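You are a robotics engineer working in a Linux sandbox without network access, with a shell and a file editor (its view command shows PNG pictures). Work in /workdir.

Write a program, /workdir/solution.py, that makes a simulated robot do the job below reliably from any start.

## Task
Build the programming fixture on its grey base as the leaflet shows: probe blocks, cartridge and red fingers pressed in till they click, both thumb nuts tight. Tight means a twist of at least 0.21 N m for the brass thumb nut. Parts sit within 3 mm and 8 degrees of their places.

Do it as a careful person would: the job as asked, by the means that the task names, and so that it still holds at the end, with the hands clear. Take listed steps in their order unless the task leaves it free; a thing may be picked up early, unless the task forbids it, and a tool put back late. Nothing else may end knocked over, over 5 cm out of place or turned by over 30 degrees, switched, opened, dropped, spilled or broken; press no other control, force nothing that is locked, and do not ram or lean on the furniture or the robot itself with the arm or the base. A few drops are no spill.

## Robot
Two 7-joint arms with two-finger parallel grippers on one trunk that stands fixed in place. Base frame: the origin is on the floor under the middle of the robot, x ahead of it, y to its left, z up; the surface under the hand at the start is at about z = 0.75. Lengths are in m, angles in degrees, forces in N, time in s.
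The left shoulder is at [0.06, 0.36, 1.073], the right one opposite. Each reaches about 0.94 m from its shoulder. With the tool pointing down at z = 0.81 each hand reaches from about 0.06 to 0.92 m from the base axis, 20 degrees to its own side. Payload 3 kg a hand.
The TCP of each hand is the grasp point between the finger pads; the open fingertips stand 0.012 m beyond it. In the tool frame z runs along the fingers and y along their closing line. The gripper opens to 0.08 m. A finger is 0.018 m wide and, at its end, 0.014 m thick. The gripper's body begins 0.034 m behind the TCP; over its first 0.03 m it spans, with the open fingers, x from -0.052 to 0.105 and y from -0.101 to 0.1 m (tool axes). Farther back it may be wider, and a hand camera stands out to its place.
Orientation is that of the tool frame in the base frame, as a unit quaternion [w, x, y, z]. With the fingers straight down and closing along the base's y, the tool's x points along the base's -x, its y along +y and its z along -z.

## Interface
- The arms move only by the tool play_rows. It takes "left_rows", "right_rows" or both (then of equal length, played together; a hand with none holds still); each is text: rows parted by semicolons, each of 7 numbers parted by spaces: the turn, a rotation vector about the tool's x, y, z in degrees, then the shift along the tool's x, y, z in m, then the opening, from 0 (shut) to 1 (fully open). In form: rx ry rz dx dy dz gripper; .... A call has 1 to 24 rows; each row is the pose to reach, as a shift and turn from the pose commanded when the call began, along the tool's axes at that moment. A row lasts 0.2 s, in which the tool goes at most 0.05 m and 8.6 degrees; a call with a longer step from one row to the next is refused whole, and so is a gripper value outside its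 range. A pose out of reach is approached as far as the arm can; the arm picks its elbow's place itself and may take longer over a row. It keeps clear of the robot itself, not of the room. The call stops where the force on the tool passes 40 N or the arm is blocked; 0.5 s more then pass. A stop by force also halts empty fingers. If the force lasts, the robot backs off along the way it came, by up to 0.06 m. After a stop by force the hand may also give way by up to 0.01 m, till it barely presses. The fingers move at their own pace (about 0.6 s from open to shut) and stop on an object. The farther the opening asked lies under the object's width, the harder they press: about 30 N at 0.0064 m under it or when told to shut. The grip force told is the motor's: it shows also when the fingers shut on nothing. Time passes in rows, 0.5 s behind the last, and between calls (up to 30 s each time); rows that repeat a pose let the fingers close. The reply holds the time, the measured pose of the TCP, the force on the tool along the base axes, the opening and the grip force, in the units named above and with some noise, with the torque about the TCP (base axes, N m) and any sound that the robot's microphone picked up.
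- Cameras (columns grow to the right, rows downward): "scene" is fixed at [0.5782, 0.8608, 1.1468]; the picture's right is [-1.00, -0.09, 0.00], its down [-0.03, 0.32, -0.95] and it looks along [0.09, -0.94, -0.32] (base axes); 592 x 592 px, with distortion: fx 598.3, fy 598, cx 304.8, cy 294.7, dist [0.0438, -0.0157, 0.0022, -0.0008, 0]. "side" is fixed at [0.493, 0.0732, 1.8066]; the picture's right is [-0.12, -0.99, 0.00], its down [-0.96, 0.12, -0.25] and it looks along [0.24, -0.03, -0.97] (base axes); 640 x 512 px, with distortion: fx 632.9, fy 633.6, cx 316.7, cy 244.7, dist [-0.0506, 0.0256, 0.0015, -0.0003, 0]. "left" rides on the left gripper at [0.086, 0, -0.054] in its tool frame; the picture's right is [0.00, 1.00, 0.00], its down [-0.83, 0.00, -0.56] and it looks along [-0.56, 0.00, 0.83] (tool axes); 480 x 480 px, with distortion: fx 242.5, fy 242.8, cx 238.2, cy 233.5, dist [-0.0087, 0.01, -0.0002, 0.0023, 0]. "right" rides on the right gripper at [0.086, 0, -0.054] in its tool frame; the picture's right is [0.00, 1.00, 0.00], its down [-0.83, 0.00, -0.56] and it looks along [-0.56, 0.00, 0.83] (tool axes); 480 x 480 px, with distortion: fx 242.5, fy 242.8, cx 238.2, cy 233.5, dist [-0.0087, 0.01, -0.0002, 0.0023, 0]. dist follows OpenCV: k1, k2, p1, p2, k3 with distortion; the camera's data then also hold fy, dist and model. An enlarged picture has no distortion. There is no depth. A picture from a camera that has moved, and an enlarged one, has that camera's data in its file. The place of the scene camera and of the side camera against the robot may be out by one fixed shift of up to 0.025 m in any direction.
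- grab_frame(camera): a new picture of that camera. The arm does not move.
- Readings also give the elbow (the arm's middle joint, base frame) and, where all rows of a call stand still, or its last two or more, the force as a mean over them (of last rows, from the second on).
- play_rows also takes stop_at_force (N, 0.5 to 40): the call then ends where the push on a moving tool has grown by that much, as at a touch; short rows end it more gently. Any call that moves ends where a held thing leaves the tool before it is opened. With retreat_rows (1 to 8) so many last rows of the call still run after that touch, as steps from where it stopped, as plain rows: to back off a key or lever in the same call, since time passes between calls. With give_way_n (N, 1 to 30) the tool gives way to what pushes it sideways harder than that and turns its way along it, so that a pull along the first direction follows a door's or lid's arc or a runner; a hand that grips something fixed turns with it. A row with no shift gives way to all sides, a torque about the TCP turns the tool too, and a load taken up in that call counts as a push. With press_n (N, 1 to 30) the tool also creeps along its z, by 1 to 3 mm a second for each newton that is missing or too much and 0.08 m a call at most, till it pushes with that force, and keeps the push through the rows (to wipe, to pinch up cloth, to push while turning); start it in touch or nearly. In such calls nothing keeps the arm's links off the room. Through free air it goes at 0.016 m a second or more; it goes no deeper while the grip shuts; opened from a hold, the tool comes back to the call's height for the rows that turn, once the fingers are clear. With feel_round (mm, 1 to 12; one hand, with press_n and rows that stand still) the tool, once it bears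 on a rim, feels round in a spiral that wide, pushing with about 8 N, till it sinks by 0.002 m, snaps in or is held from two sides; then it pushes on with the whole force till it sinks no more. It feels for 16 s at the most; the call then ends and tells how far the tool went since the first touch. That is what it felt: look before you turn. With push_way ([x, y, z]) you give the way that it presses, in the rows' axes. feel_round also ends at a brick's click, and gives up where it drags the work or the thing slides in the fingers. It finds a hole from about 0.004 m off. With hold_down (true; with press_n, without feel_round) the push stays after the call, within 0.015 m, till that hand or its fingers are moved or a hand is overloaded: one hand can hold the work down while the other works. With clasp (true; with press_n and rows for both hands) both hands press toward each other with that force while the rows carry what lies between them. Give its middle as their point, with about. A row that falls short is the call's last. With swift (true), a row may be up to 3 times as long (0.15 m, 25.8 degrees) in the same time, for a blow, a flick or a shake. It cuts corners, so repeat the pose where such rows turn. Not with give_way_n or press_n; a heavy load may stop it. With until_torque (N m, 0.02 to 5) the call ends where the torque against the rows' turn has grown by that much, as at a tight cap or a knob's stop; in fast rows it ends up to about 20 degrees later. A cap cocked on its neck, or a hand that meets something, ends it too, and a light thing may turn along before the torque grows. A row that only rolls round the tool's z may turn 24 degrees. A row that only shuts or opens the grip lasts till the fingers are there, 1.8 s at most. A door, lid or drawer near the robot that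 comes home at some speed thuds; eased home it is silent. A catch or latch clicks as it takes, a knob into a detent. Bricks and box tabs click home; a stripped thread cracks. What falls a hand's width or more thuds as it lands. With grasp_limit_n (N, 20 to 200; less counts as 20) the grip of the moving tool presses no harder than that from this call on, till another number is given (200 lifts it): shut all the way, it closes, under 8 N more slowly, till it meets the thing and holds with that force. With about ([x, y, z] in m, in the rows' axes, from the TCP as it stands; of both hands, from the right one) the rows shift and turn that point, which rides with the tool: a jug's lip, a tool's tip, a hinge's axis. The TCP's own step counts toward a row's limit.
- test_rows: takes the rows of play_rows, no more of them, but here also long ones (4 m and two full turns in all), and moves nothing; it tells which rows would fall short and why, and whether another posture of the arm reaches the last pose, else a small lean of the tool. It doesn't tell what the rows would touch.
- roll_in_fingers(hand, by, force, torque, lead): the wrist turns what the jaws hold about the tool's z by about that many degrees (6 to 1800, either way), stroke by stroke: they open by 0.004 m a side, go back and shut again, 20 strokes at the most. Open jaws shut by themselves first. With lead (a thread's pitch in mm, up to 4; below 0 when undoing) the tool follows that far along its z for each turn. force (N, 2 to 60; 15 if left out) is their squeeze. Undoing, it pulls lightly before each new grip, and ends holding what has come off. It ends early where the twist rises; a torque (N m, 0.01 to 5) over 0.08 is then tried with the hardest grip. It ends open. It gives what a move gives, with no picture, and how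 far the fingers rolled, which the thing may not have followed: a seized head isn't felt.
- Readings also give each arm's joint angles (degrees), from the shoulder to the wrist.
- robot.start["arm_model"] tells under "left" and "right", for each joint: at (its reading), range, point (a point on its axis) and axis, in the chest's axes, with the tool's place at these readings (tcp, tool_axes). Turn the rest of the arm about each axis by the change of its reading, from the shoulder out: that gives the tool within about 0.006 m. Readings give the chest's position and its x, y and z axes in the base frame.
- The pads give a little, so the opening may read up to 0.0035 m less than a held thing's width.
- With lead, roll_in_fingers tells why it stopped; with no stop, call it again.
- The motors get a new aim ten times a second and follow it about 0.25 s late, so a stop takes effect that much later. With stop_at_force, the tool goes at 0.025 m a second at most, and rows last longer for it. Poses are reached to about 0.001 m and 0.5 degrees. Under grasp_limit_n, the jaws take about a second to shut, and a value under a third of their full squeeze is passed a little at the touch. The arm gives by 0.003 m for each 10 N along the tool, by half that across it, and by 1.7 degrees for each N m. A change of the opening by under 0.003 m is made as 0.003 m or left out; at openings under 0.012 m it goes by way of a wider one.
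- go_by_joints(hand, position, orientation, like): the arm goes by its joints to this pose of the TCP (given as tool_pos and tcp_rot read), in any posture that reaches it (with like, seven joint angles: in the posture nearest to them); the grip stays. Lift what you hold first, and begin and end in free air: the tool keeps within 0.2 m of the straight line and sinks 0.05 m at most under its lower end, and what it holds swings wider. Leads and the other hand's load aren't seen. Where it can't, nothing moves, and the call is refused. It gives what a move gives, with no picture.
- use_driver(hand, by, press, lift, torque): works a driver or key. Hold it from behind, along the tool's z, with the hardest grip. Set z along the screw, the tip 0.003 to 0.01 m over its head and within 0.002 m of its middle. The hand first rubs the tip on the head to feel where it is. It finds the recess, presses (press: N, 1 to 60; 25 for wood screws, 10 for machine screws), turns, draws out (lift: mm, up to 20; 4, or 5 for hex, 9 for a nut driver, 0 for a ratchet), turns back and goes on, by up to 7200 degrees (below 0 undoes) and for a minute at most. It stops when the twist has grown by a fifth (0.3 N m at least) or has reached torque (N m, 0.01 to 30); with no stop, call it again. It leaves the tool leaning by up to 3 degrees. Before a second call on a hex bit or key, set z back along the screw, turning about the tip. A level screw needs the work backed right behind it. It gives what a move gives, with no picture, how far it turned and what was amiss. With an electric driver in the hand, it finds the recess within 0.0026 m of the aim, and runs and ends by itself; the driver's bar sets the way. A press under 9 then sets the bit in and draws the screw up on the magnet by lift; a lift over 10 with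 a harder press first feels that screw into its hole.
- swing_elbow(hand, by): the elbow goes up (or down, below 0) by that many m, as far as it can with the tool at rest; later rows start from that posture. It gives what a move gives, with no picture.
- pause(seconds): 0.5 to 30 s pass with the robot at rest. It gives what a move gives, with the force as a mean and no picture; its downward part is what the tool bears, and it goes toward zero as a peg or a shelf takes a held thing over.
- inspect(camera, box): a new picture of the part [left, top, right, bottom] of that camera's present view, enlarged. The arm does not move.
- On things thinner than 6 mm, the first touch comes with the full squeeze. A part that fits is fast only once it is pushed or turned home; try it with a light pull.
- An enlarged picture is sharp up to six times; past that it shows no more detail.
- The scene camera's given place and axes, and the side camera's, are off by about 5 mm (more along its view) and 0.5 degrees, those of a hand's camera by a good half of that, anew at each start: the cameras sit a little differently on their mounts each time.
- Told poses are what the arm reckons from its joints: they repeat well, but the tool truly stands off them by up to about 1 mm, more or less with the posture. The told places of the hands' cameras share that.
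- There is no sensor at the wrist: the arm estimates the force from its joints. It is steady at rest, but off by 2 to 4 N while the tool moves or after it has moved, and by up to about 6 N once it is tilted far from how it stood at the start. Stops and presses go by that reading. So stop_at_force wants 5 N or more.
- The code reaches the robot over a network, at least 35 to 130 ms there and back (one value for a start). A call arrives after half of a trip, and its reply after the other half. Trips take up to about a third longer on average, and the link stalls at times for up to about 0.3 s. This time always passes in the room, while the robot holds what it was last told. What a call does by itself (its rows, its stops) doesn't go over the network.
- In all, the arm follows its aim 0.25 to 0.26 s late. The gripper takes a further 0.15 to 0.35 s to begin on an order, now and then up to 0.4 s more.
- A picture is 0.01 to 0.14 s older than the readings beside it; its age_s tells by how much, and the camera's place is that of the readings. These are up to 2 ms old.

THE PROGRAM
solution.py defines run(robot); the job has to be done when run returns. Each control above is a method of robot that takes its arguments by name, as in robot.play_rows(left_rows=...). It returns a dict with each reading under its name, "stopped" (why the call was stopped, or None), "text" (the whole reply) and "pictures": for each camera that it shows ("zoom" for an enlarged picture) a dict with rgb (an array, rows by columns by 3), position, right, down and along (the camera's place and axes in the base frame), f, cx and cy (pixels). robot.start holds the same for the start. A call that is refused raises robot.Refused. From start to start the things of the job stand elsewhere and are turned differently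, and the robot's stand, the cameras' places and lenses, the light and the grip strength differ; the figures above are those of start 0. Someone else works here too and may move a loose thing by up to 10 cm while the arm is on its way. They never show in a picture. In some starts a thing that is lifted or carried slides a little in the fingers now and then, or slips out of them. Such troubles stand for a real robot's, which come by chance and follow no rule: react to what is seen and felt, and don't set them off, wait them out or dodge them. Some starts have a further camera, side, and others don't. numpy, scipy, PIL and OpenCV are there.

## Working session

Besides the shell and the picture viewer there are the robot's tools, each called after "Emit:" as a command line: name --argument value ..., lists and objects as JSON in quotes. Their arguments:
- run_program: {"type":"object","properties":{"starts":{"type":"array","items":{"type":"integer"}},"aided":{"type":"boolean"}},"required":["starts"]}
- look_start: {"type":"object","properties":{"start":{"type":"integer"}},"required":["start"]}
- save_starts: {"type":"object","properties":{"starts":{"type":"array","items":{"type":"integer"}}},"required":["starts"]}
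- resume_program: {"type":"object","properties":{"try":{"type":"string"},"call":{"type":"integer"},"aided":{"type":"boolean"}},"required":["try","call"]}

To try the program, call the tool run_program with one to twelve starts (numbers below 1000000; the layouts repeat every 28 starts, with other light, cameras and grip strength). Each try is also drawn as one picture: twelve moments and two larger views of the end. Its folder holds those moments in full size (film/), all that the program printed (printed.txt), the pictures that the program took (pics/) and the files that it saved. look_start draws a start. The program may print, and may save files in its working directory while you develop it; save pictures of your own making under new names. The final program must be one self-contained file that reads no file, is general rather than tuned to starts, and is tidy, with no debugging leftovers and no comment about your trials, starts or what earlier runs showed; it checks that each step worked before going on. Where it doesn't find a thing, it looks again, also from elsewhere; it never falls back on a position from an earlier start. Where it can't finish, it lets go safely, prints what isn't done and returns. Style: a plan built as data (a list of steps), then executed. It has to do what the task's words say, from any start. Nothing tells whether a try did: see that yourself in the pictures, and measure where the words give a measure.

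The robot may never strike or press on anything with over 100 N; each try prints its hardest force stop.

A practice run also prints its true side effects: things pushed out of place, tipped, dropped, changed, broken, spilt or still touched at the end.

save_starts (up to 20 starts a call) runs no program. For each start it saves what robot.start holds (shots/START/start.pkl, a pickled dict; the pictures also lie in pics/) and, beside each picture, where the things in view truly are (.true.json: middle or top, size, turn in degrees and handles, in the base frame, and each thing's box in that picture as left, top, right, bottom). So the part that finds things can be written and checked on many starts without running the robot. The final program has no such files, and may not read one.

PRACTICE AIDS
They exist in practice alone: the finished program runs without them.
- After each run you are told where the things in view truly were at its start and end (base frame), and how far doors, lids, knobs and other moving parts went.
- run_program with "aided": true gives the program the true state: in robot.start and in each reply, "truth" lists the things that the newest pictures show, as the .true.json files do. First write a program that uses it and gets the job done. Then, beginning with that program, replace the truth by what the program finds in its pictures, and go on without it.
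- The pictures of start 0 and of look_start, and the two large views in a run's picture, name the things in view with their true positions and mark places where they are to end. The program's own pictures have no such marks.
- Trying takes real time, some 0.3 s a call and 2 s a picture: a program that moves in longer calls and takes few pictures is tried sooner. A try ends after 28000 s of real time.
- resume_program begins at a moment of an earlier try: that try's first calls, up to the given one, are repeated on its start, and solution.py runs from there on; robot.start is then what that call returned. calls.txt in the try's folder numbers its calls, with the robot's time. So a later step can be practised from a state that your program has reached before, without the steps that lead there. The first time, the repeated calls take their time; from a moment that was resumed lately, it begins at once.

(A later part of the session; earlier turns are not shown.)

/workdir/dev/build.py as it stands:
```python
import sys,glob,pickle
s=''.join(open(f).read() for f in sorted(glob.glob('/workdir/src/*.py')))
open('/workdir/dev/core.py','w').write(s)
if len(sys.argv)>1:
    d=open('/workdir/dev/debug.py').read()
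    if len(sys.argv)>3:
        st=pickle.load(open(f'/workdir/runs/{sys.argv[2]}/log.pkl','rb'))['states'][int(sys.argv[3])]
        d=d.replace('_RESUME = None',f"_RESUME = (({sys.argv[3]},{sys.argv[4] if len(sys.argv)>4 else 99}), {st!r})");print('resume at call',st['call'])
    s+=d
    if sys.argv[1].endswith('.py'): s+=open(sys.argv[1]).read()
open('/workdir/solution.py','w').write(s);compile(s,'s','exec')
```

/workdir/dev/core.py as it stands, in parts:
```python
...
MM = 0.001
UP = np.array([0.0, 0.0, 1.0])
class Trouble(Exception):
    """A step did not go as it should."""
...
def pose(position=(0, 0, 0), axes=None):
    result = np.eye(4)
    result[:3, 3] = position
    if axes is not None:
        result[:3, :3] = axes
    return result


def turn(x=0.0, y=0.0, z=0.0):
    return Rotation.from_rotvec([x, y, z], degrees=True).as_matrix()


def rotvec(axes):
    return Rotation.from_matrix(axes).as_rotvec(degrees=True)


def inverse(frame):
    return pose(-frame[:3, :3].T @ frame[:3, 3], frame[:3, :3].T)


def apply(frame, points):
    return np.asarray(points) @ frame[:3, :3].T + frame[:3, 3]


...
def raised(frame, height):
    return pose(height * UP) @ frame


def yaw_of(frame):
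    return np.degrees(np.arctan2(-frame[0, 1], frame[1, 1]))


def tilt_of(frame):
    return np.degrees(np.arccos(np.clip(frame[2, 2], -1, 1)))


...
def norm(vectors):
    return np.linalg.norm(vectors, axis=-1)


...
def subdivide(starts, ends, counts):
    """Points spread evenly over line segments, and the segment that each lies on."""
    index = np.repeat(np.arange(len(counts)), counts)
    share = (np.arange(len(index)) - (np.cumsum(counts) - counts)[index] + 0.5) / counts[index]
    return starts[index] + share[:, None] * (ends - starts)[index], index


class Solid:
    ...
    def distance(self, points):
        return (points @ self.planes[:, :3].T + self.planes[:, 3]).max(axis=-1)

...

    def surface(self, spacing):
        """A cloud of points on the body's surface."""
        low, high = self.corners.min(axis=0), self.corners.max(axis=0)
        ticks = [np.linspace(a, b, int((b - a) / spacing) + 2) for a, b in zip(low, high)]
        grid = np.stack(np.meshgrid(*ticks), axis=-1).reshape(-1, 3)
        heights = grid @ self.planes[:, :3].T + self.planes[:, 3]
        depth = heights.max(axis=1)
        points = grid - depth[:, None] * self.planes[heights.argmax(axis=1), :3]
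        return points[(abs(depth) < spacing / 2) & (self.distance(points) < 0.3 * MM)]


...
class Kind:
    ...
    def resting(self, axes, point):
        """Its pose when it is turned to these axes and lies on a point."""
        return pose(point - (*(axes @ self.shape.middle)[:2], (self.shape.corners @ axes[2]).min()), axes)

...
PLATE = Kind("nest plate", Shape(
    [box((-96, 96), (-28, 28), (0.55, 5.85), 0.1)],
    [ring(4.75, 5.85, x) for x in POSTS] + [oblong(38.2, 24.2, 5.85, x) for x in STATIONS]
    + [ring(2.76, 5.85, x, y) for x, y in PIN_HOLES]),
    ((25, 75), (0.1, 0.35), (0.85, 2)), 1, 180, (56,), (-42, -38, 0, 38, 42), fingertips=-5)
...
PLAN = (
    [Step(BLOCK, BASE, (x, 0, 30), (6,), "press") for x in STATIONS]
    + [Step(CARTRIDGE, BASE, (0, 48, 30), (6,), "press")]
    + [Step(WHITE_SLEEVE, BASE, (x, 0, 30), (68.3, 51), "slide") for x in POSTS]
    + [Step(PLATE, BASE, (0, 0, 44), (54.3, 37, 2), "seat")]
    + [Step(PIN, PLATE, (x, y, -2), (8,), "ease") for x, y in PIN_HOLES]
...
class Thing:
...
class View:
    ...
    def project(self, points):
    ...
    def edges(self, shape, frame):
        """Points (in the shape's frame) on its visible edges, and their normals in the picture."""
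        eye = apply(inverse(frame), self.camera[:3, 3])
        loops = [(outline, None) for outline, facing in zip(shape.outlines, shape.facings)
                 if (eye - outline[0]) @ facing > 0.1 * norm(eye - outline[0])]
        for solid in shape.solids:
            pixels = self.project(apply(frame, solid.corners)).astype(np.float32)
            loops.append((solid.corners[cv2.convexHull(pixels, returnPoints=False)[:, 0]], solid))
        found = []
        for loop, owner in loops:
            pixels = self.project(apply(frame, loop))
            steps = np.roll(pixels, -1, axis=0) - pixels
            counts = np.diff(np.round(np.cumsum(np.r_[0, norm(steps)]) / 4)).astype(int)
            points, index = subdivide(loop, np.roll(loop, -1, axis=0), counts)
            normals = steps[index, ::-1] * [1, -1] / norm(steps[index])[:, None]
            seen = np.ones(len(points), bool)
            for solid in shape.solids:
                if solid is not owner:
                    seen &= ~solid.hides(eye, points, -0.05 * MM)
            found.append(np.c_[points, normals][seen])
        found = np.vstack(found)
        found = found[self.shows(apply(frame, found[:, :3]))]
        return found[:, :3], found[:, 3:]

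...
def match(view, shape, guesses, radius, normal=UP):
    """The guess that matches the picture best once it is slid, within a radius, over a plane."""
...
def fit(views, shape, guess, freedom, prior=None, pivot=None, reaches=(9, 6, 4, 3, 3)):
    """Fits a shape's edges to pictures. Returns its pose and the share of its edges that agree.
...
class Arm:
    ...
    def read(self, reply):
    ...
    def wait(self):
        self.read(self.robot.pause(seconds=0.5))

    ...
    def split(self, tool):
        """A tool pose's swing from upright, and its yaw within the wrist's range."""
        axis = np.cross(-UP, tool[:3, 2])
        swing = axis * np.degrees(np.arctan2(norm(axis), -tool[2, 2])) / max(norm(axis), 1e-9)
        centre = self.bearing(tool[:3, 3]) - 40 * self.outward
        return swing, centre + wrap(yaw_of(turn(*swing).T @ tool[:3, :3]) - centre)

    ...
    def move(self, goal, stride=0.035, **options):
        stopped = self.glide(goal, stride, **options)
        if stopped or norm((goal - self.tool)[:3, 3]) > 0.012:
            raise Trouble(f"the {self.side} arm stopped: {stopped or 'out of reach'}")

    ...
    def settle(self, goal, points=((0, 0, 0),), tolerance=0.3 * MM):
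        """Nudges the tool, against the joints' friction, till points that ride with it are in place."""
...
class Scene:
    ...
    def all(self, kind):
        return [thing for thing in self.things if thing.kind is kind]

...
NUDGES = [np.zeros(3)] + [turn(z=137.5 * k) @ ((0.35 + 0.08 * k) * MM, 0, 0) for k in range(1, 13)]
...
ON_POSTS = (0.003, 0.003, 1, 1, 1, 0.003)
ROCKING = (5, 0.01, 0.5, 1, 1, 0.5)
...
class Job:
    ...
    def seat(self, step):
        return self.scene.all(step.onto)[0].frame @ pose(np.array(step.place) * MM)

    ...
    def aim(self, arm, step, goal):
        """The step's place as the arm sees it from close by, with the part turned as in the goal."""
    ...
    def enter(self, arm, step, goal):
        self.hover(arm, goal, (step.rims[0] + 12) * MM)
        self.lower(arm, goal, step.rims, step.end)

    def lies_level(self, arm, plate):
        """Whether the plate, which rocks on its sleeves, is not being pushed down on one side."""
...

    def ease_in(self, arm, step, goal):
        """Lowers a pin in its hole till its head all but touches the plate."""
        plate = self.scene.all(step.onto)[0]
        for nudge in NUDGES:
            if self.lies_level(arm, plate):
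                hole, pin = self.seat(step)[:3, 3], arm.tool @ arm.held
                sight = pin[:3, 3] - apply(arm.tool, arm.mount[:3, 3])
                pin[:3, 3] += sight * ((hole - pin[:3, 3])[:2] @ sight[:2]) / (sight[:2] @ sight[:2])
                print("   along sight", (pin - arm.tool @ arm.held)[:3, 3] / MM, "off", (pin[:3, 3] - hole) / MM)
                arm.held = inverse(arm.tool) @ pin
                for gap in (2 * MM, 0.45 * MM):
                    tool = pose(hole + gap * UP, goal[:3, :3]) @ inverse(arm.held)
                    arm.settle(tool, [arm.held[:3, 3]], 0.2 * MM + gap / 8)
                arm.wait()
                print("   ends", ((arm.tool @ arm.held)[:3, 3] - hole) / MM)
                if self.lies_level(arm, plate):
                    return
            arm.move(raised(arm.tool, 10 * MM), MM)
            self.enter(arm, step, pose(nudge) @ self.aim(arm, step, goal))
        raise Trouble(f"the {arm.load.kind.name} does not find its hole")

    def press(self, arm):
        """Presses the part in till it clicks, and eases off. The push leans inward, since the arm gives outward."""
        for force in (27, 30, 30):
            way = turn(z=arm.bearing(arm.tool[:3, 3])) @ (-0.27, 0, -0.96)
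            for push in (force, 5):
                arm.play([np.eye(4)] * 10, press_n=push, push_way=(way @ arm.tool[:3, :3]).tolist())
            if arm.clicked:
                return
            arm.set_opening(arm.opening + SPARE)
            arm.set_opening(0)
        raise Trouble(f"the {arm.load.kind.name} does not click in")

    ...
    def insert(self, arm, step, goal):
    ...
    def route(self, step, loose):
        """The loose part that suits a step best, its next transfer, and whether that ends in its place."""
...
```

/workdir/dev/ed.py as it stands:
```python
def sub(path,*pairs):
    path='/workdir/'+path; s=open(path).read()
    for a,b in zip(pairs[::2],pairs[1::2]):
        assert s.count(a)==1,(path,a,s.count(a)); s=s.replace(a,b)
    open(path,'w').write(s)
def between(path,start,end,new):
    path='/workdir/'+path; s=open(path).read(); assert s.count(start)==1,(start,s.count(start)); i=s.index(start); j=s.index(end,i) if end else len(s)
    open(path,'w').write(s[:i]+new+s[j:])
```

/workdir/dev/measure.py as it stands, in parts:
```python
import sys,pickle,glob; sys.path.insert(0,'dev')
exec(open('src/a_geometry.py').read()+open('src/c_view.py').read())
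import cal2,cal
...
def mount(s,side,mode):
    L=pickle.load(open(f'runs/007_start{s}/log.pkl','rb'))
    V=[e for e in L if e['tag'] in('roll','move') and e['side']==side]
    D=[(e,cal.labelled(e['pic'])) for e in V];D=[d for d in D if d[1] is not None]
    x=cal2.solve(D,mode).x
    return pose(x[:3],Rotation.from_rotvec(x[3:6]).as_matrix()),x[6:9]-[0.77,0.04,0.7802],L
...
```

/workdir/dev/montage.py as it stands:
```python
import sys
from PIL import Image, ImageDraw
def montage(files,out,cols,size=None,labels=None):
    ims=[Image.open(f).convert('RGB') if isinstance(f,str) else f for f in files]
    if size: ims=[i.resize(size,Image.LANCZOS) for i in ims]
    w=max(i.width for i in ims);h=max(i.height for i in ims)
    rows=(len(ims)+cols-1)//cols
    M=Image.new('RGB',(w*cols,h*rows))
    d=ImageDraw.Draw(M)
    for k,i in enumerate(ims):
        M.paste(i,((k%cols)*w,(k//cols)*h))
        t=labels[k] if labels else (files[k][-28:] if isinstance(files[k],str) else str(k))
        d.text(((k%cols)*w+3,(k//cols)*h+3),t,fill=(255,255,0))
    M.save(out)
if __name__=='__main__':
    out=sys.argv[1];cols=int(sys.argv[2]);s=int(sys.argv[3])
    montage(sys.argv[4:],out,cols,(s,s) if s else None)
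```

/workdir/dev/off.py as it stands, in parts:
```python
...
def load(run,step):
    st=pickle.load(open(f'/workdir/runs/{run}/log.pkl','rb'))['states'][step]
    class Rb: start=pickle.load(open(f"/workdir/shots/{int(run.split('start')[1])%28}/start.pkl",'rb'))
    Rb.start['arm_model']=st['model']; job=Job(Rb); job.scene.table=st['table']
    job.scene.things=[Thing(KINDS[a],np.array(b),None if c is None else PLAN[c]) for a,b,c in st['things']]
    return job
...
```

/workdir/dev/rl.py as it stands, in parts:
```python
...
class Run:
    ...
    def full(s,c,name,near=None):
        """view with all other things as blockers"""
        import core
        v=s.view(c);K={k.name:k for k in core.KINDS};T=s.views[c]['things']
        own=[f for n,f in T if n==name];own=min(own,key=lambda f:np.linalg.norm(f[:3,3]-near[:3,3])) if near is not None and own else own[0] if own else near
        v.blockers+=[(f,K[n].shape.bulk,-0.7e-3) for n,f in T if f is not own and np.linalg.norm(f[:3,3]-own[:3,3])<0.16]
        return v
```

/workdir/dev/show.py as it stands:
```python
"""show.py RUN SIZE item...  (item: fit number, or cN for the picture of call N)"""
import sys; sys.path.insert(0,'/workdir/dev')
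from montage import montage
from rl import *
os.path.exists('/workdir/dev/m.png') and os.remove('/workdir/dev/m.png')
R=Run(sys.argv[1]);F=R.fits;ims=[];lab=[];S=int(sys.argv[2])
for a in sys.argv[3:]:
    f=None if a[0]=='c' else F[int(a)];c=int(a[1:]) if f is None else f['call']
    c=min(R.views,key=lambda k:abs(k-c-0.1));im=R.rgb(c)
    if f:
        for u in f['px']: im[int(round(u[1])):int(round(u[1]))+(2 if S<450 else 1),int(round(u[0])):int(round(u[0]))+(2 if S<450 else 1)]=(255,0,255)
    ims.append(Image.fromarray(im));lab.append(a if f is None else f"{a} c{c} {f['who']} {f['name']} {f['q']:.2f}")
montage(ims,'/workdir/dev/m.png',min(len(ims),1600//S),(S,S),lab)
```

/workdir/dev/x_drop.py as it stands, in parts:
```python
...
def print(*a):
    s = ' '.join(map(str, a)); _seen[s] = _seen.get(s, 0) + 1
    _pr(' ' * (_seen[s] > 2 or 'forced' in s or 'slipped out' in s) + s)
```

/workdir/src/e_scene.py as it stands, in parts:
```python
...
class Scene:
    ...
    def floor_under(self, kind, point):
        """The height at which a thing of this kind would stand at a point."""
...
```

View /workdir/dev/m.png

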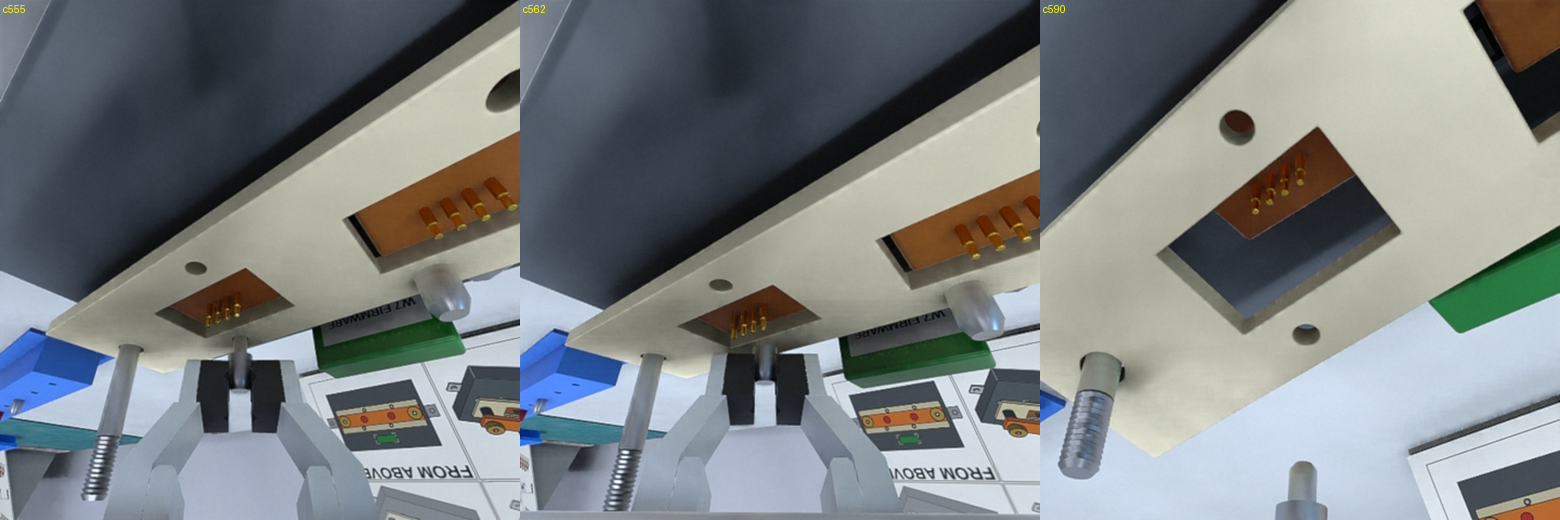

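```bash
cd /workdir; cat > dev/ease.py <<'E'
import glob,re,sys
import numpy as np
for pat in sys.argv[1:]:
  for r in sorted(glob.glob('/workdir/runs/'+pat)):
    L=open(r+'/log.txt').read().split('\n'); out=[]; prev=''
    for l in L:
        m=re.match(r'\[(\d+)\]\s+(=== step (\d+) locating|tilt ([\d.]+)|ends \[(.*)\]|a locating pin has left|along sight \[([^\]]*)\])',l)
        if not m: continue
        if m[3]: out.append(f'|{m[3]}@{m[1]}')
        elif m[4]: out.append(f"{float(m[4]):.1f}" + '!'*(float(m[4])>1.5))
        elif m[5]: out.append(f"e{float(m[5].split()[2]):.1f}")
        elif m[6]: out.append(f"a{np.linalg.norm([float(x) for x in m[6].split()[:2]]):.1f}")
        else: out.append('OUT')
    print(r[-2:],' '.join(out[:60]).replace('0.','.'))
E
python3 dev/ease.py '040_*' '043_*'
```

```text
28 |6@430 .1 a.2 e.5 .1 |7@483 .0 a.3 e.9 .0 |8@600 .3 a.2 e.2 2.5! .3 a.1 e.8 .3 |9@677 .3 a.2 e1.2 .4
29 |6@420 .5 a.0 e.8 .2 |7@466 .4 a.2 e.7 .4 |8@509 1.1 a.2 e.1 1.4 |9@560 .0 a.3 e.5 .1
30 |6@422 .4 a.1 e.5 .2 |7@466 .1 a.4 e.4 .3 |8@517 1.7! 1.5! 1.4 a.4 e.1 1.2 |9@611 .0 a.4 e.2 .0
31 |6@423 .1 a.3 e.2 .1 |7@475 8.1! .9 a.3 e.3 .0 |8@543 .3 a.3 e.5 .3 |9@594 .2 a.1 e.5 .2
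32 |6@427 .2 a.4 e.3 5.2! .2 a.3 e.6 .2 |7@515 .3 a.1 e.7 .3 |8@568 1.5 2.7! 1.1 a.4 e.7 1.0 |9@648 .0 a.0 e.5 .0
33 |6@408 .3 a.3 e.7 .4 |7@463 .4 a.4 e.4 .4 |8@516 1.2 a.4 e.3 .9 |9@572 .1 a.3 e.5 .2
34 |6@508 .3 a.4 e.6 .4 |7@562 .5 a.6 e.6 .4 |8@608 .9 a.1 e.4 2.8! 1.0 a.3 e.2 3.6! .8 a.4 e1.1 1.1 |9@718 .1 a.1 e.1 .2 OUT OUT OUT |6@774 .4 a.6 e.3 3.7! .4 a.2 e.2 .3 |7@1176 .5 a.9 e.7 1.5! .5 a.5 e.4 2.7! .5 a.1 e.7 .4 |8@1457 OUT OUT OUT |6@1638 |7@1982 |9@2382
35 |6@403 .1 a.4 e.5 .0 |7@456 1.1 a.3 e.8 .2 |8@505 .4 a.4 e.4 .4 |9@548 .5 a.7 e.6 3.8! .3 a.5 e.7 .2
36 |6@411 .5 a.0 e.5 .2 |7@464 .4 a.5 e.6 .5 |8@514 1.1 a.6 e-.1 .1 |9@568 .1 a.5 e.4 .0
37 |6@398 .3 a.3 e.9 .2 |7@458 .2 a.1 e.3 .2 |8@510 .5 a.5 e.7 .5 |9@565 .8 a.4 e.8 .8
38 |6@405 .1 a.1 e.4 .1 |7@520 .8 a.1 e.8 4.7! 1.0 a.0 e.5 6.2! |8@1009 |9@1470
39 |6@563 .3 a.0 e.5 .6 |7@608 .5 a.3 e.8 .5 |8@651 1.1 a.0 e.7 1.1 |9@754
40 |6@455 .2 a.4 e.6 .1 |7@538 .3 a.4 e.4 .5 |8@592 1.4 a.2 e.1 .0 |9@639 .1 a.1 e.4 .1 OUT OUT OUT OUT |6@1323 |7@2585 .2 a14.1 e12.3 .2 |8@3513 .4 a45.3 e26.0 .3 |9@4564
41 |6@474 .2 a.0 e.9 .0 |7@522 .1 a.0 e.5 .0 |8@578 .2 a.1 e.3 .2 |9@633 .1 a.7 e.5 2.1! .2 a.8 e.7 .2
42 |6@721 .1 a.0 e.5 .1 |7@763 1.4 a.2 e.4 1.0 |8@825 .4 a.2 e.5 .2 |9@873 1.0 a.2 e.6 .3 OUT OUT OUT OUT |6@1441 |7@2461 |8@3560 |9@4542
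43 |6@446 .2 a.1 e.8 .1 |7@493 1.4 a.2 e.5 1.4 |8@540 .2 a.7 e.4 1.9! .2 a.3 e.7 .3 |9@620 .1 a.6 e.6 .7 OUT OUT OUT OUT |6@1261 .0 a.4 e.6 1.1 |7@2281 |8@3446 |9@4854 .6 a53.8 e38.6 .6 .6 a53.1 e39.2 .6
44 |6@452 .0 a.3 e.8 .0 |7@503 .1 a.1 e.5 .2 |8@558 .3 a.1 e.3 .5 |9@924
45 |6@392 .1 a.4 e.8 .1 |7@499 2.0! 2.0! 2.0! 2.0! 1.9! 1.9! 1.9! 1.9! 1.8! 2.1! 1.8! 2.0! 2.0! 1.0 a.1 e.8 1.0 |8@829 .6 a.6 e.8 .5 |9@883 .3 a.2 e.6 .7 OUT OUT OUT |6@1334 .1 a.4 e1.9 1.0 |8@1594 .6 a.6 e.7 .5 |9@1743 OUT
46 |6@444 .1 a.4 e.7 .1 |7@497 .8 a.9 e.2 3.5! 1.0 a.4 e.4 .9 |8@572 .4 a.3 e.7 .3 |9@625 .3 a.4 e.4 3.3! .3 a.1 e.6 .6
47 |6@1678 .3 a.4 e.0 .3 |7@1754 .6 a.1 e.3 .4 |8@1806 .0 a.1 e.8 .1 |9@2165
```

```bash
cd /workdir; for s in 40 42 43 45; do echo $s $(grep -E "has left|DROP|E2|=== step (9|10|11|12) " runs/043_start$s/log.txt | head -14 | sed -E 's/ clock.*//; s/a locating pin has left its hole/OUT/; s/ +/ /g; s/=== step//' | tr '\n' ';'); done; cat dev/own.py; python3 dev/own.py runs/043_start4[0235] | cut -c1-200 | head -20
```

```text
40 [219] DROP probe block [ 747. -289. 813.];[350] DROP white sleeve [769. 121. 867.];[475] DROP locating pin [ 828. -218. 846.];[639] 9 locating pin;[684] 10 black sleeve;[706] DROP black sleeve [804. 253. 883.];[765] 11 black sleeve;[1313] E2 regrip 35;[1320] OUT;[1321] OUT;[1322] OUT;[1323] OUT;[4564] 9 locating pin;[5716] 12 pressure bar;
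42 [577] DROP white sleeve [796. 320. 878.];[873] 9 locating pin;[929] 10 black sleeve;[978] 11 black sleeve;[996] DROP black sleeve [873. 279. 786.];[1431] E2 regrip 21;[1438] OUT;[1439] OUT;[1440] OUT;[1441] OUT;[4542] 9 locating pin;[6023] 12 pressure bar;[6038] DROP pressure bar [758. 311. 783.];[6192] DROP thumb nut [757. -64. 877.];
43 [181] DROP probe block [731. -89. 879.];[253] DROP cartridge [636. -56. 824.];[312] DROP white sleeve [834. 321. 778.];[620] 9 locating pin;[673] 10 black sleeve;[746] 11 black sleeve;[1250] E2 release 34 -0.2;[1258] OUT;[1259] OUT;[1260] OUT;[1261] OUT;[4854] 9 locating pin;[5690] 12 pressure bar;[5709] DROP pressure bar [770. 41. 874.];
45 [225] DROP cartridge [654. -55. 827.];[293] DROP white sleeve [771. 122. 876.];[413] DROP locating pin [ 806. -252. 885.];[516] DROP locating pin [ 808. -213. 813.];[883] 9 locating pin;[930] 10 black sleeve;[975] 11 black sleeve;[1324] E2 regrip 21;[1332] OUT;[1333] OUT;[1334] OUT;[1743] 9 locating pin;[2933] 12 pressure bar;[3199] DROP red finger [ 798. -335. 813.];
import sys; sys.path.insert(0,'/workdir/dev')
from rl import *
H=np.array([(790,63),(790,-1),(750,81),(750,17)])
for r in sys.argv[1:]:
    L=pickle.load(open(r+'/log.pkl','rb')); V=L['views']; out=[];last=None
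    for c in sorted(V):
        t=V[c]['truth']; t=t['things'] if isinstance(t,dict) else t
        P=[(np.array(x['centre'])*1e3,x['tilt']) for x in t or [] if 'pin' in x['name']]
        if np.hypot(*(V[c]['tool'][:2,3]-(0.77,0.04)))>0.07: continue
        s=''.join(n if any(np.abs(p[:2]-h).max()<2.5 and p[2]<803.5 and k<10 for p,k in P) else n.lower() if any(np.abs(p[:2]-h).max()<2.5 and p[2]<812 and k<10 for p,k in P) else '' for n,h in zip('ABCD',H))
        s+='!'*sum(k>30 for p,k in P)
        if s!=last: out.append(s); last=s
    print(r[-11:],*out[:12])
043_start40  d D cD CD bCD BCD aBCD ABCD !!!! !!! !!!!
043_start42  a A Ab AB ABc ABC ABCd ABCD !!!!
043_start43  a A Ab AB ABc ABC AB ABc ABC ABCd ABCD
043_start45  a A Ab A Ab A Ab A Ab A Ab
```

```bash
cd /workdir; python3 - <<'E'
import sys; sys.path.insert(0,'/workdir/dev')
from rl import *
from core import *
rows=[]
for r in sorted(glob.glob('/workdir/runs/04[03]_*')):
    L=pickle.load(open(r+'/log.pkl','rb')); by={}
    for f in L['fits']:
        if f['name']=='nest plate' and tuple(f['freedom'])==ROCKING and f['call']<1000: by.setdefault(f['call'],[]).append(f)
    for c,fs in by.items():
        f=max(fs,key=lambda f:f['q'])
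        if f['truth'] and 0.85<tilt_of(f['T'])<2.3:
            t=f['truth'][0]; rows.append(f"{r[-2:]}@{c} {rotvec(f['T'][:3,:3]@f['pivot'][:3,:3].T)[1]:.1f}/{t['tilt']} q{f['q']:.2f}")
print('; '.join(rows))
E
```

```text
29@541 1.1/0 q0.82; 29@550 1.4/0 q0.80; 30@551 1.7/0 q0.84; 30@568 1.5/0 q0.85; 30@585 1.4/0 q0.86; 30@601 1.2/0 q0.88; 31@520 0.9/0 q0.75; 32@600 1.5/0 q0.81; 32@632 1.2/0 q0.82; 32@638 1.0/0 q0.82; 33@552 1.2/0 q0.84; 33@562 0.9/0 q0.85; 34@642 0.9/0 q0.83; 34@675 1.0/0 q0.81; 34@708 1.1/0 q0.84; 35@489 1.1/0 q0.76; 36@549 1.1/0 q0.85; 38@578 1.0/0 q0.75; 39@737 1.1/0 q0.84; 39@744 1.1/0 q0.81; 40@622 1.4/0 q0.84; 41@675 -2.1/2 q0.97; 42@803 1.4/0 q0.79; 42@816 1.0/0 q0.75; 42@909 -1.0/0 q0.99; 43@523 1.4/0 q0.76; 43@531 1.4/0 q0.79; 43@587 -1.9/2 q0.99; 45@550 2.0/0 q0.71; 45@563 2.0/0 q0.70; 45@582 2.0/0 q0.71; 45@594 2.0/0 q0.70; 45@608 1.9/0 q0.72; 45@623 1.9/0 q0.69; 45@638 1.9/0 q0.69; 45@650 1.9/0 q0.71; 45@666 1.8/0 q0.69; 45@686 2.1/0 q0.71; 45@700 1.8/0 q0.71; 45@718 2.0/0 q0.72; 45@736 2.0/0 q0.70; 45@814 1.0/0 q0.73; 45@820 1.0/0 q0.73; 46@554 1.0/0 q0.73; 46@563 0.9/0 q0.76
```

```bash
cd /workdir; a=$(grep -E "^\[550\].*fit#" runs/043_start45/log.txt | head -1 | sed -E 's/.*fit#([0-9]+).*/\1/'); grep -E "^\[550\].*fit#" runs/043_start45/log.txt | cut -c1-170; python3 dev/show.py 043_start45 760 $a; cp dev/m.png dev/m1.png;  a=$(grep -E "^\[551\].*fit#" runs/040_start30/log.txt | head -1 | sed -E 's/.*fit#([0-9]+).*/\1/'); grep -E "^\[551\].*fit#" runs/040_start30/log.txt | cut -c1-170; python3 dev/show.py 040_start30 760 $a; python3 -c "
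from PIL import Image
a=Image.open('dev/m1.png');b=Image.open('dev/m.png');c=Image.new('RGB',(1520,760));c.paste(a,(0,0));c.paste(b,(760,0));c.save('dev/m.png')"
```

```text
[550]    fit#233 lies_level nest plate 1 q=0.66 [769.61  40.25 797.61] yaw -89.83 tilt 0.1 d [ 0.24 -0.03 -0.17] [-0.12 -0.   -0.06] true-err [-0.39  0.25  0.61] tilt 0
[550]    fit#234 lies_level nest plate 1 q=0.71 [770.88  40.25 797.6 ] yaw -88.69 tilt 2.0 d [ 0.26  0.99 -0.8 ] [ 1.97 -0.    1.07] true-err [0.88 0.25 0.6 ] tilt 0
[550]    fit#235 lies_level nest plate 1 q=0.66 [769.41  40.34 797.75] yaw -89.82 tilt 0.2 d [ 0.16  0.02 -0.65] [-4.21 -0.   -0.06] true-err [-0.59  0.34  0.75] tilt 0
[550]    fit#236 lies_level nest plate 1 q=0.45 [769.65  40.6  798.87] yaw -89.93 tilt 7.3 d [-0.1  -0.6  -0.28] [ 1.74  0.   -0.17] true-err [-0.35  0.6   1.87] tilt 0
[550]    fit#237 lies_level nest plate 1 q=0.58 [768.74  40.74 799.26] yaw -88.84 tilt 7.4 d [-0.25 -0.28  0.11] [-1.55 -0.    0.93] true-err [-1.26  0.74  2.26] tilt 0
[551]    fit#191 lies_level nest plate 1 q=0.70 [769.45  40.22 796.36] yaw 89.90 tilt 0.1 d [-0.23  0.23 -0.14] [-0.1  -0.   -0.03] true-err [-0.55  0.22 -0.64] tilt 0
[551]    fit#192 lies_level nest plate 1 q=0.69 [768.98  40.31 797.08] yaw 90.67 tilt 5.4 d [-0.14  0.46 -0.04] [-1.36  0.    0.74] true-err [-1.02  0.31  0.08] tilt 0
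[551]    fit#193 lies_level nest plate 1 q=0.84 [770.57  40.22 796.51] yaw 90.87 tilt 1.7 d [-0.23 -0.64 -0.61] [-2.29  0.    0.94] true-err [ 0.57  0.22 -0.49] tilt 0
[551]    fit#194 lies_level nest plate 1 q=0.68 [768.68  40.39 797.47] yaw 90.70 tilt 5.0 d [-0.07  0.39 -0.4 ] [4.05 0.   0.78] true-err [-1.32  0.39  0.47] tilt 0
[551]    fit#195 lies_level nest plate 1 q=0.47 [769.35  40.53 797.61] yaw 90.12 tilt 5.6 d [ 0.08  0.94 -0.26] [-3.43 -0.    0.2 ] true-err [-0.65  0.53  0.61] tilt 0
```

View /workdir/dev/m.png

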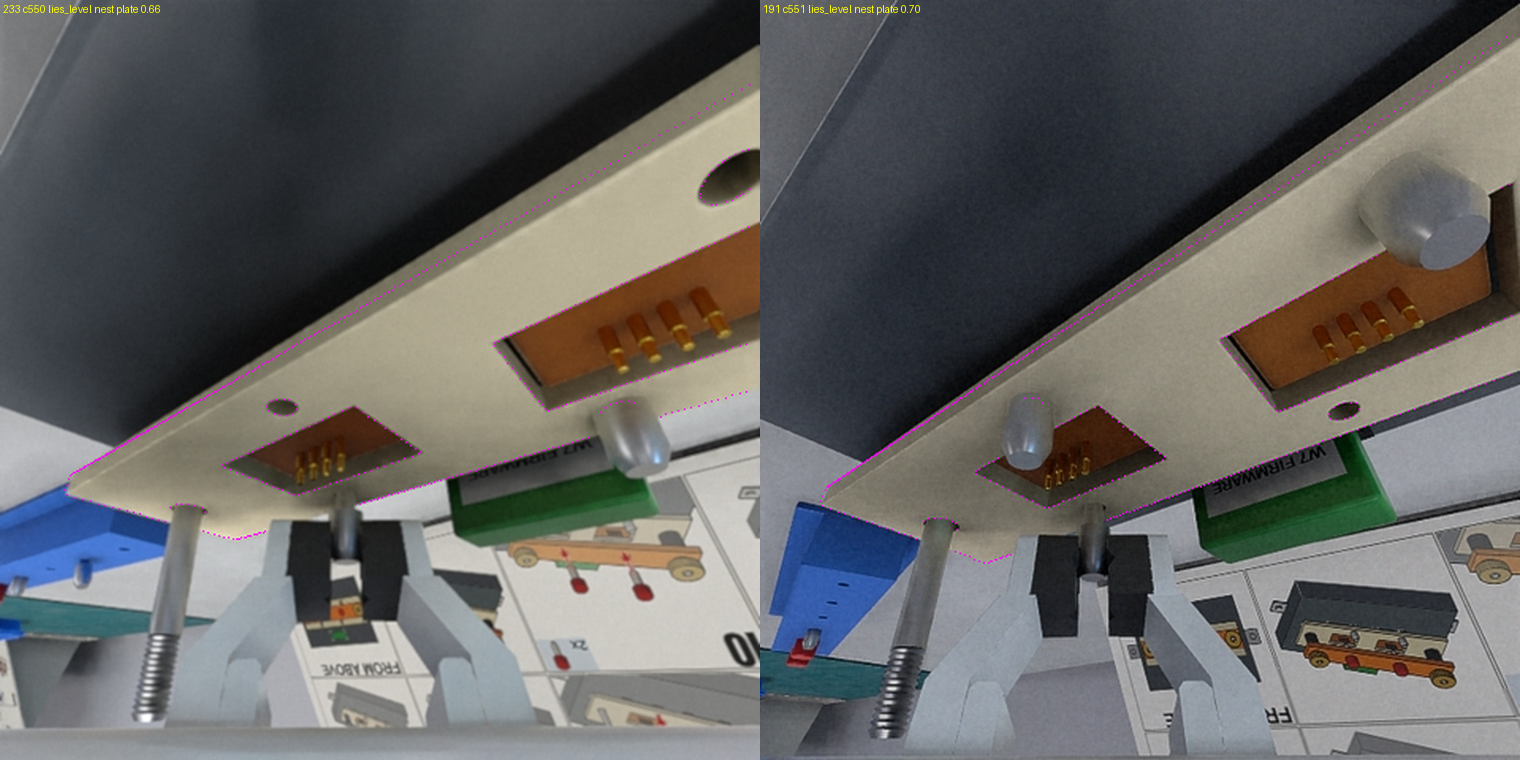

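```bash
cd /workdir; python3 - <<'E'
import sys; sys.path.insert(0,'dev')
from ed import *
sub('src/a_geometry.py','''    def surface(self, spacing):''','''    def contour(self, eye):
        """The corners, in order, that bound the body as an eye sees it."""
        normal = self.planes[(self.planes @ (*eye, 1)).argmax(), :3]
        rays = self.corners - eye
        flat = np.delete(rays / (rays @ normal).clip(max=-1e-6)[:, None], abs(normal).argmax(), axis=1)
        return self.corners[cv2.convexHull(np.ascontiguousarray(flat, np.float32), returnPoints=False)[:, 0]]

    def surface(self, spacing):''')
sub('src/c_view.py','''        for solid in shape.solids:
            pixels = self.project(apply(frame, solid.corners)).astype(np.float32)
            loops.append((solid.corners[cv2.convexHull(pixels, returnPoints=False)[:, 0]], solid))
        found = []
        for loop, owner in loops:
            pixels = self.project(apply(frame, loop))
            steps = np.roll(pixels, -1, axis=0) - pixels
            counts = np.diff(np.round(np.cumsum(np.r_[0, norm(steps)]) / 4)).astype(int)
            points, index = subdivide(loop, np.roll(loop, -1, axis=0), counts)
            normals = steps[index, ::-1] * [1, -1] / norm(steps[index])[:, None]
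''','''        loops += [(solid.contour(eye), solid) for solid in shape.solids]
        found = []
        for starts, owner in loops:
            ends = np.roll(starts, -1, axis=0)
            lengths = norm(self.project(apply(frame, ends)) - self.project(apply(frame, starts)))
            points, index = subdivide(starts, ends, np.diff(np.round(np.cumsum(np.r_[0, lengths]) / 4)).astype(int))
            normals = (np.cross(starts - eye, ends - eye) @ frame[:3, :3].T @ self.camera[:3, :2])[index]
            normals /= norm(normals)[:, None]
''')
between('src/g_job.py','    def ease_in(self, arm, step, goal):','    def press(self','''    def find_hole(self, arm, step, goal):
        """Enters a pin anew till its tip no longer bears on the plate."""
        for nudge in NUDGES:
            if self.lies_level(arm, self.scene.all(step.onto)[0]):
                return
            arm.move(raised(arm.tool, 10 * MM), MM)
            self.enter(arm, step, pose(nudge) @ self.aim(arm, step, goal))
        raise Trouble(f"the {arm.load.kind.name} does not find its hole")

    def ease_in(self, arm, step, goal):
        """Lowers a pin till its head all but touches the plate. Where it binds, it centres the plate on the posts."""
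        self.find_hole(arm, step, goal)
        plate, hole, pin = self.scene.all(step.onto)[0], self.seat(step)[:3, 3], arm.tool @ arm.held
        sight = pin[:3, 3] - apply(arm.tool, arm.mount[:3, 3])
        pin[:3, 3] += sight * ((hole - pin[:3, 3])[:2] @ sight[:2]) / (sight[:2] @ sight[:2])
        print("   along sight", (pin - arm.tool @ arm.held)[:3, 3] / MM, "off", (pin[:3, 3] - hole) / MM)
        arm.held = inverse(arm.tool) @ pin
        for gap in MM * np.array([0.5, 0.75, 1.1, 1.6]):
            for height in (gap + 1.5 * MM, gap):
                tool = pose(hole + height * UP, goal[:3, :3]) @ inverse(arm.held)
                arm.settle(tool, [arm.held[:3, 3]], 0.2 * MM + height / 8)
            arm.wait()
            print("   ends", ((arm.tool @ arm.held)[:3, 3] - hole) / MM)
            if self.lies_level(arm, plate):
                return
            hole = (hole + apply(self.seat(plate.step), np.array(step.place) * MM)) / 2

''')
E
python3 dev/build.py > /dev/null; python3 - <<'E'
import sys; sys.path.insert(0,'/workdir/dev')
from rl import *
from core import *
for r,cs in (('043_start45',(550,582,814)),('040_start30',(551,585)),('040_start29',(541,550)),('043_start38',(555,561,578,586))):
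    R=Run(r)
    for c in cs:
        fs=[f for f in R.fits if f['call']==c and tuple(f['freedom'])==ROCKING]; v=R.full(c,'nest plate')
        res=[fit([v],PLATE.shape,f['guess'],ROCKING,pivot=f['pivot']) for f in fs]; T,q=max(res,key=lambda x:x[1])
        T2,q2=fit([v],PLATE.shape,fs[0]['pivot'],ON_POSTS); old=[f for f in R.fits if f['call']==c and tuple(f['freedom'])==ON_POSTS]
        print(r,c,round(tilt_of(T),2),round(q,2),(T2[:2,3]*1e3).round(2),round(yaw_of(T2),2),'old',[((f['T'][:2,3]*1e3).round(2),round(yaw_of(f['T']),2)) for f in old],'prior',(fs[0]['pivot'][:2,3]*1e3).round(2))
E
```

```text
043_start45 550 0.18 0.97 [769.4   40.36] -89.78 old [] prior [769.64  40.5 ]
043_start45 582 0.16 0.97 [769.19  40.1 ] -89.87 old [] prior [769.78  40.28]
043_start45 814 0.07 0.98 [769.12  40.12] -90.24 old [(array([769.15,  40.11]), np.float64(-90.23))] prior [769.71  40.24]
040_start30 551 0.1 0.99 [769.41  40.45] 89.98 old [] prior [769.68  40.45]
040_start30 585 0.13 0.99 [769.7  40.1] 89.93 old [(array([769.7 ,  40.09]), np.float64(89.84))] prior [770.05  40.5 ]
040_start29 541 0.1 0.96 [769.1   40.23] 89.76 old [(array([769.2 ,  40.22]), np.float64(89.73))] prior [769.24  40.32]
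040_start29 550 0.16 0.97 [768.99  40.09] 89.79 old [(array([768.93,  40.06]), np.float64(89.75))] prior [769.2   40.22]
043_start38 555 0.18 0.96 [769.93  39.1 ] -89.61 old [(array([769.96,  39.09]), np.float64(-89.65))] prior [770.24  39.01]
043_start38 561 1.12 0.98 [770.56  38.7 ] -89.96 old [] prior [769.96  39.09]
043_start38 578 0.05 0.99 [770.15  38.79] -89.95 old [(array([770.18,  38.77]), np.float64(-89.99))] prior [770.38  38.65]
043_start38 586 0.12 0.98 [770.12  38.79] -90.34 old [] prior [770.18  38.77]
```

```bash
cd /workdir; grep -E "fit#" runs/043_start38/log.txt | awk '{c=substr($1,2)+0} c>=428&&c<=466' | sed -E 's/  +/ /g; s/ d \[.*\] \[[^]]*\] true/ true/' | awk '{split($7,a,"="); if (a[2]>0.5) print}' | cut -c1-150 | head -20; python3 dev/tl.py 043_start38 2300 9999 red | cut -c1-330 | grep -A8 "step 15" | head -24
```

```text
[432] fit#132 identify locating pin 1 q=0.60 [799.84 67.54 807.06] yaw -44.83 tilt 99.5 true-err [-18.16 -13.46 22.06] tilt 90
[436] fit#140 identify locating pin 1 q=0.53 [798.58 66.95 808.06] yaw -44.70 tilt 92.3 true-err [-19.42 -14.05 23.06] tilt 90
[465] fit#193 verify locating pin 2 q=0.69 [817.7 79.62 785.79] yaw -44.94 tilt 96.4 true-err [-0.3 -1.38 0.79] tilt 90
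[466] fit#194 verify locating pin 2 q=0.78 [818.1 79.93 785.27] yaw -49.59 tilt 91.9 true-err [ 0.1 -1.07 0.27] tilt 90
=== step 15 red finger  2953:h(809,-402,807)t0 2957:h(769,8,902)t1 2960:h(770,9,862)t2 2973:h(769,8,827)t2 
 R2979 [806 -360 773] right tilt 0 True goal [769 71 806] 0 cost 1 lean 16 yaw 1 -> 30  
=== step 16 red finger  2996:h(807,-361,806)t0 2999:<DROP red finger [ 784. -129. 913.]> 3000:<red finger slipped out of fingers> <right arm stopped: forced> 3003:*(781,-105,768)t180 
 R3008 [780 -105 744] right tilt 0 True goal [769 71 806] 0 cost 1 lean 20 yaw 52 -> 40  3015:<red finger is no longer where it was> 
 R3024 [781 -105 744] right tilt 0 True goal [769 71 806] 0 cost 1 lean 16 yaw 54 -> 30  3034:<red finger is no longer where it was> 
 R3043 [781 -105 744] right tilt 0 True goal [769 71 806] 0 cost 1 lean 20 yaw 52 -> 40  3053:<red finger is no longer where it was> 
 R3062 [781 -105 743] right tilt 0 True goal [769 71 806] 0 cost 1 lean 16 yaw 53 -> 30  3077:h(780,-105,801)t180 3081:h(770,72,926)t179 3084:h(769,72,887)t180 3095:h(769,72,850)t180 3114:h(781,-106,809)t179 3124:h(781,-105,782)t179 
 R3127 [781 -105 743] right tilt 0 True goal [769 71 806] 0 cost 1 lean 16 yaw 53 -> 30  <red finger does not click in> 3130:*(801,-82,756)t78 <red finger is no longer where it was> 3139:<no hand can bring red finger to its place> 3147:<no hand can bring red finger to its place> 3155:<no hand can bring red finger to its place> 3
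```

```bash
cd /workdir; nproc; cat > dev/t_map.py <<'E'
"""t_map.py RUN STEP TILT: map of route existence (count of 4 yaws)"""
import sys; sys.path.insert(0,'/workdir/dev')
import os; os.environ['OMP_NUM_THREADS']='1'; os.environ['OPENBLAS_NUM_THREADS']='1'
from off import *
from multiprocessing import Pool
import time
run,st,tilt=sys.argv[1],int(sys.argv[2]),float(sys.argv[3])
job=load(run,st); step=PLAN[st]; k=step.kind; S=job.scene
t=[t for t in S.all(k) if not t.step][0]; job.holes=[Thing(k,t.frame)]; S.things.remove(t); base=list(S.things)
def inside(T):
    p=apply(T,k.shape.cloud)
    return any((s.distance(apply(inverse(o.frame),p))<-0.7e-3).any() for o in base for s in o.kind.shape.bulk)
def one(a):
    x,y=a; n=ok=0; rng=np.random.default_rng(int(x*1e3+y*1e6+1e7))
    for yaw in rng.uniform(0,360)+np.array([0,100]):
        S.things=list(base); p=np.array([x,y,0.]); p[2]=S.floor_under(k,p); T=k.resting(turn(z=yaw)@turn(x=tilt),p)
        if inside(T): continue
        n+=1; th=Thing(k,T); S.things=base+[th]
        try: job.route(step,[th]); ok+=1
        except Trouble: pass
    return ' ' if not n else '.' if ok==n else '#' if not ok else '+'
xs=np.arange(0.89,0.66,-0.02); ys=np.arange(0.24,-0.33,-0.03); t0=time.time()
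with Pool() as P: r=P.map(one,[(x,y) for x in xs for y in ys],2)
print('y from 240 to -330 step 30',round(time.time()-t0),'s')
for i,x in enumerate(xs): print(round(x*1e3),' '.join(r[i*len(ys):(i+1)*len(ys)]))
E
python3 dev/build.py >/dev/null; timeout 550 python3 dev/t_map.py 040_start29 8 82
```

```text
2
y from 240 to -330 step 30 211 s
890 # # . + # # # # # # # . . . # .       .
870 . + . . # # # # # # # . . .   . . . .  
850   . + + # # # # # # # . . .     . . . .
830   . # # + .     . . . # . . . .     . .
810 . . .   . #     # . . . . . . . . . .  
790 . . . # . . . . . . . . . . . . . . . .
770 . . . #   . . . . . # . . . . . . . . .
750 . . . # .   . . . . . . . . . . . . . .
730 . . . # . . . . . . . . . . . . . . . .
710 . . .   . . . . . . . . . . . . . . . .
690 . . . . . . . . . . . . . . . . . . . .
670 . . . . . . . . . . . . . . . . . . . .
```

```bash
cd /workdir; for r in runs/01[279]_* runs/030* runs/040* runs/043*; do [ -f $r/log.txt ] && awk -v r=${r#runs/} '/slipped|DROP|has left/{exit} /no longer where/{print r, $0; exit}' $r/log.txt; done; grep -E "fit#|DROP|no pressure" runs/043_start43/log.txt | awk '{c=substr($1,2)+0} c>=5700&&c<=5745' | sed -E 's/  +/ /g; s/ d \[.*\] \[[^]]*\] true/ true/' | cut -c1-150 | head -20; python3 dev/show.py 043_start43 520 c5713 c5714 c5718
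```

```text
012_start2 [566] the cartridge is no longer where it was
012_start5 [152] the probe block is no longer where it was
017_start1 [576] the locating pin is no longer where it was
017_start2 [197] the cartridge is no longer where it was
017_start4 [125] the probe block is no longer where it was
017_start5 [225] the cartridge is no longer where it was
019_start14 [733] the locating pin is no longer where it was
030_start20 [130] the probe block is no longer where it was
030_start22 [155] the probe block is no longer where it was
030_start23 [160] the probe block is no longer where it was
040_start32 [227] the cartridge is no longer where it was
040_start35 [212] the cartridge is no longer where it was
043_start41 [135] the probe block is no longer where it was
[5701] fit#4768 measure pressure bar 1 q=0.93 [743.78 342.58 771.81] yaw -87.20 tilt 0.0 true-err [-0.22 0.58 1.81] tilt 0
[5701] fit#4769 measure pressure bar 3 q=0.89 [744.03 342.5 771.58] yaw -87.12 tilt 0.0 true-err [0.03 0.5 1.58] tilt 0
[5704] fit#4770 measure pressure bar 1 q=1.00 [743.85 341.48 771.58] yaw -87.06 tilt 0.0 true-err [ 0.85 -0.52 1.58] tilt 0
[5706] fit#4771 check_load pressure bar 1 q=1.00 [744.04 341.08 778.98] yaw -87.10 tilt 0.1 true-err [1.04 0.08 0.98] tilt 0
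[5706] fit#4772 check_load pressure bar 1 q=1.00 [744.05 341.08 778.95] yaw -87.08 tilt 0.1 true-err [1.05 0.08 0.95] tilt 0
[5709] DROP pressure bar [770. 41. 874.]
[5714] fit#4773 identify pressure bar 1 q=0.67 [868.84 155.95 753.54] yaw -105.69 tilt 0.0 true-err [ 96.84 93.95 -80.46] tilt 18
[5714] fit#4774 identify pressure bar 1 q=0.68 [850.66 161.36 776.32] yaw -94.95 tilt 12.6 true-err [ 78.66 99.36 -57.68] tilt 18
[5717] fit#4775 verify pressure bar 2 q=0.31 [843.8 144.26 778.45] yaw -105.05 tilt 1.0 true-err [ 71.8 82.26 -55.55] tilt 18
[5718] fit#4776 verify pressure bar 2 q=0.28 [844.37 144.3 777.75] yaw -105.41 tilt 1.0 true-err [ 72.37 82.3 -56.25] tilt 18
[5722] fit#4777 identify pressure bar 1 q=0.32 [714.88 87.67 753.54] yaw -77.94 tilt 0.0 true-err [-57.12 25.67 -80.46] tilt 18
[5722] fit#4778 identify pressure bar 1 q=0.61 [730.45 102.24 784.8 ] yaw -90.87 tilt 18.2 true-err [-41.55 40.24 -49.2 ] tilt 18
[5725] fit#4779 verify pressure bar 2 q=0.25 [715.41 100.94 759.5 ] yaw -86.64 tilt 13.3 true-err [-56.59 38.94 -74.5 ] tilt 18
[5726] fit#4780 verify pressure bar 2 q=0.23 [715.05 101.11 758.69] yaw -86.79 tilt 13.5 true-err [-56.95 39.11 -75.31] tilt 18
[5730] fit#4781 identify pressure bar 1 q=0.44 [856.03 277.97 753.54] yaw -100.09 tilt 0.0 true-err [ 84.03 215.97 -80.46] tilt 18
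[5730] fit#4782 identify pressure bar 1 q=0.48 [853.99 278.83 756.96] yaw -98.97 tilt 5.1 true-err [ 81.99 216.83 -77.04] tilt 18
[5735] fit#4783 identify pressure bar 1 q=0.77 [816.35 120.91 783.54] yaw -101.37 tilt 0.0 true-err [ 44.35 58.91 -50.46] tilt 18
[5735] fit#4784 identify pressure bar 1 q=0.84 [815.63 126.33 785.39] yaw -101.12 tilt 8.9 true-err [ 43.63 64.33 -48.61] tilt 18
[5739] fit#4785 verify pressure bar 2 q=0.39 [795.13 101.65 809.85] yaw -101.06 tilt 8.2 true-err [ 23.13 39.65 -24.15] tilt 18
[5740] fit#4786 verify pressure bar 2 q=0.33 [794.92 101.33 810.1 ] yaw -101.07 tilt 7.9 true-err [ 22.92 39.33 -23.9 ] tilt 18
```

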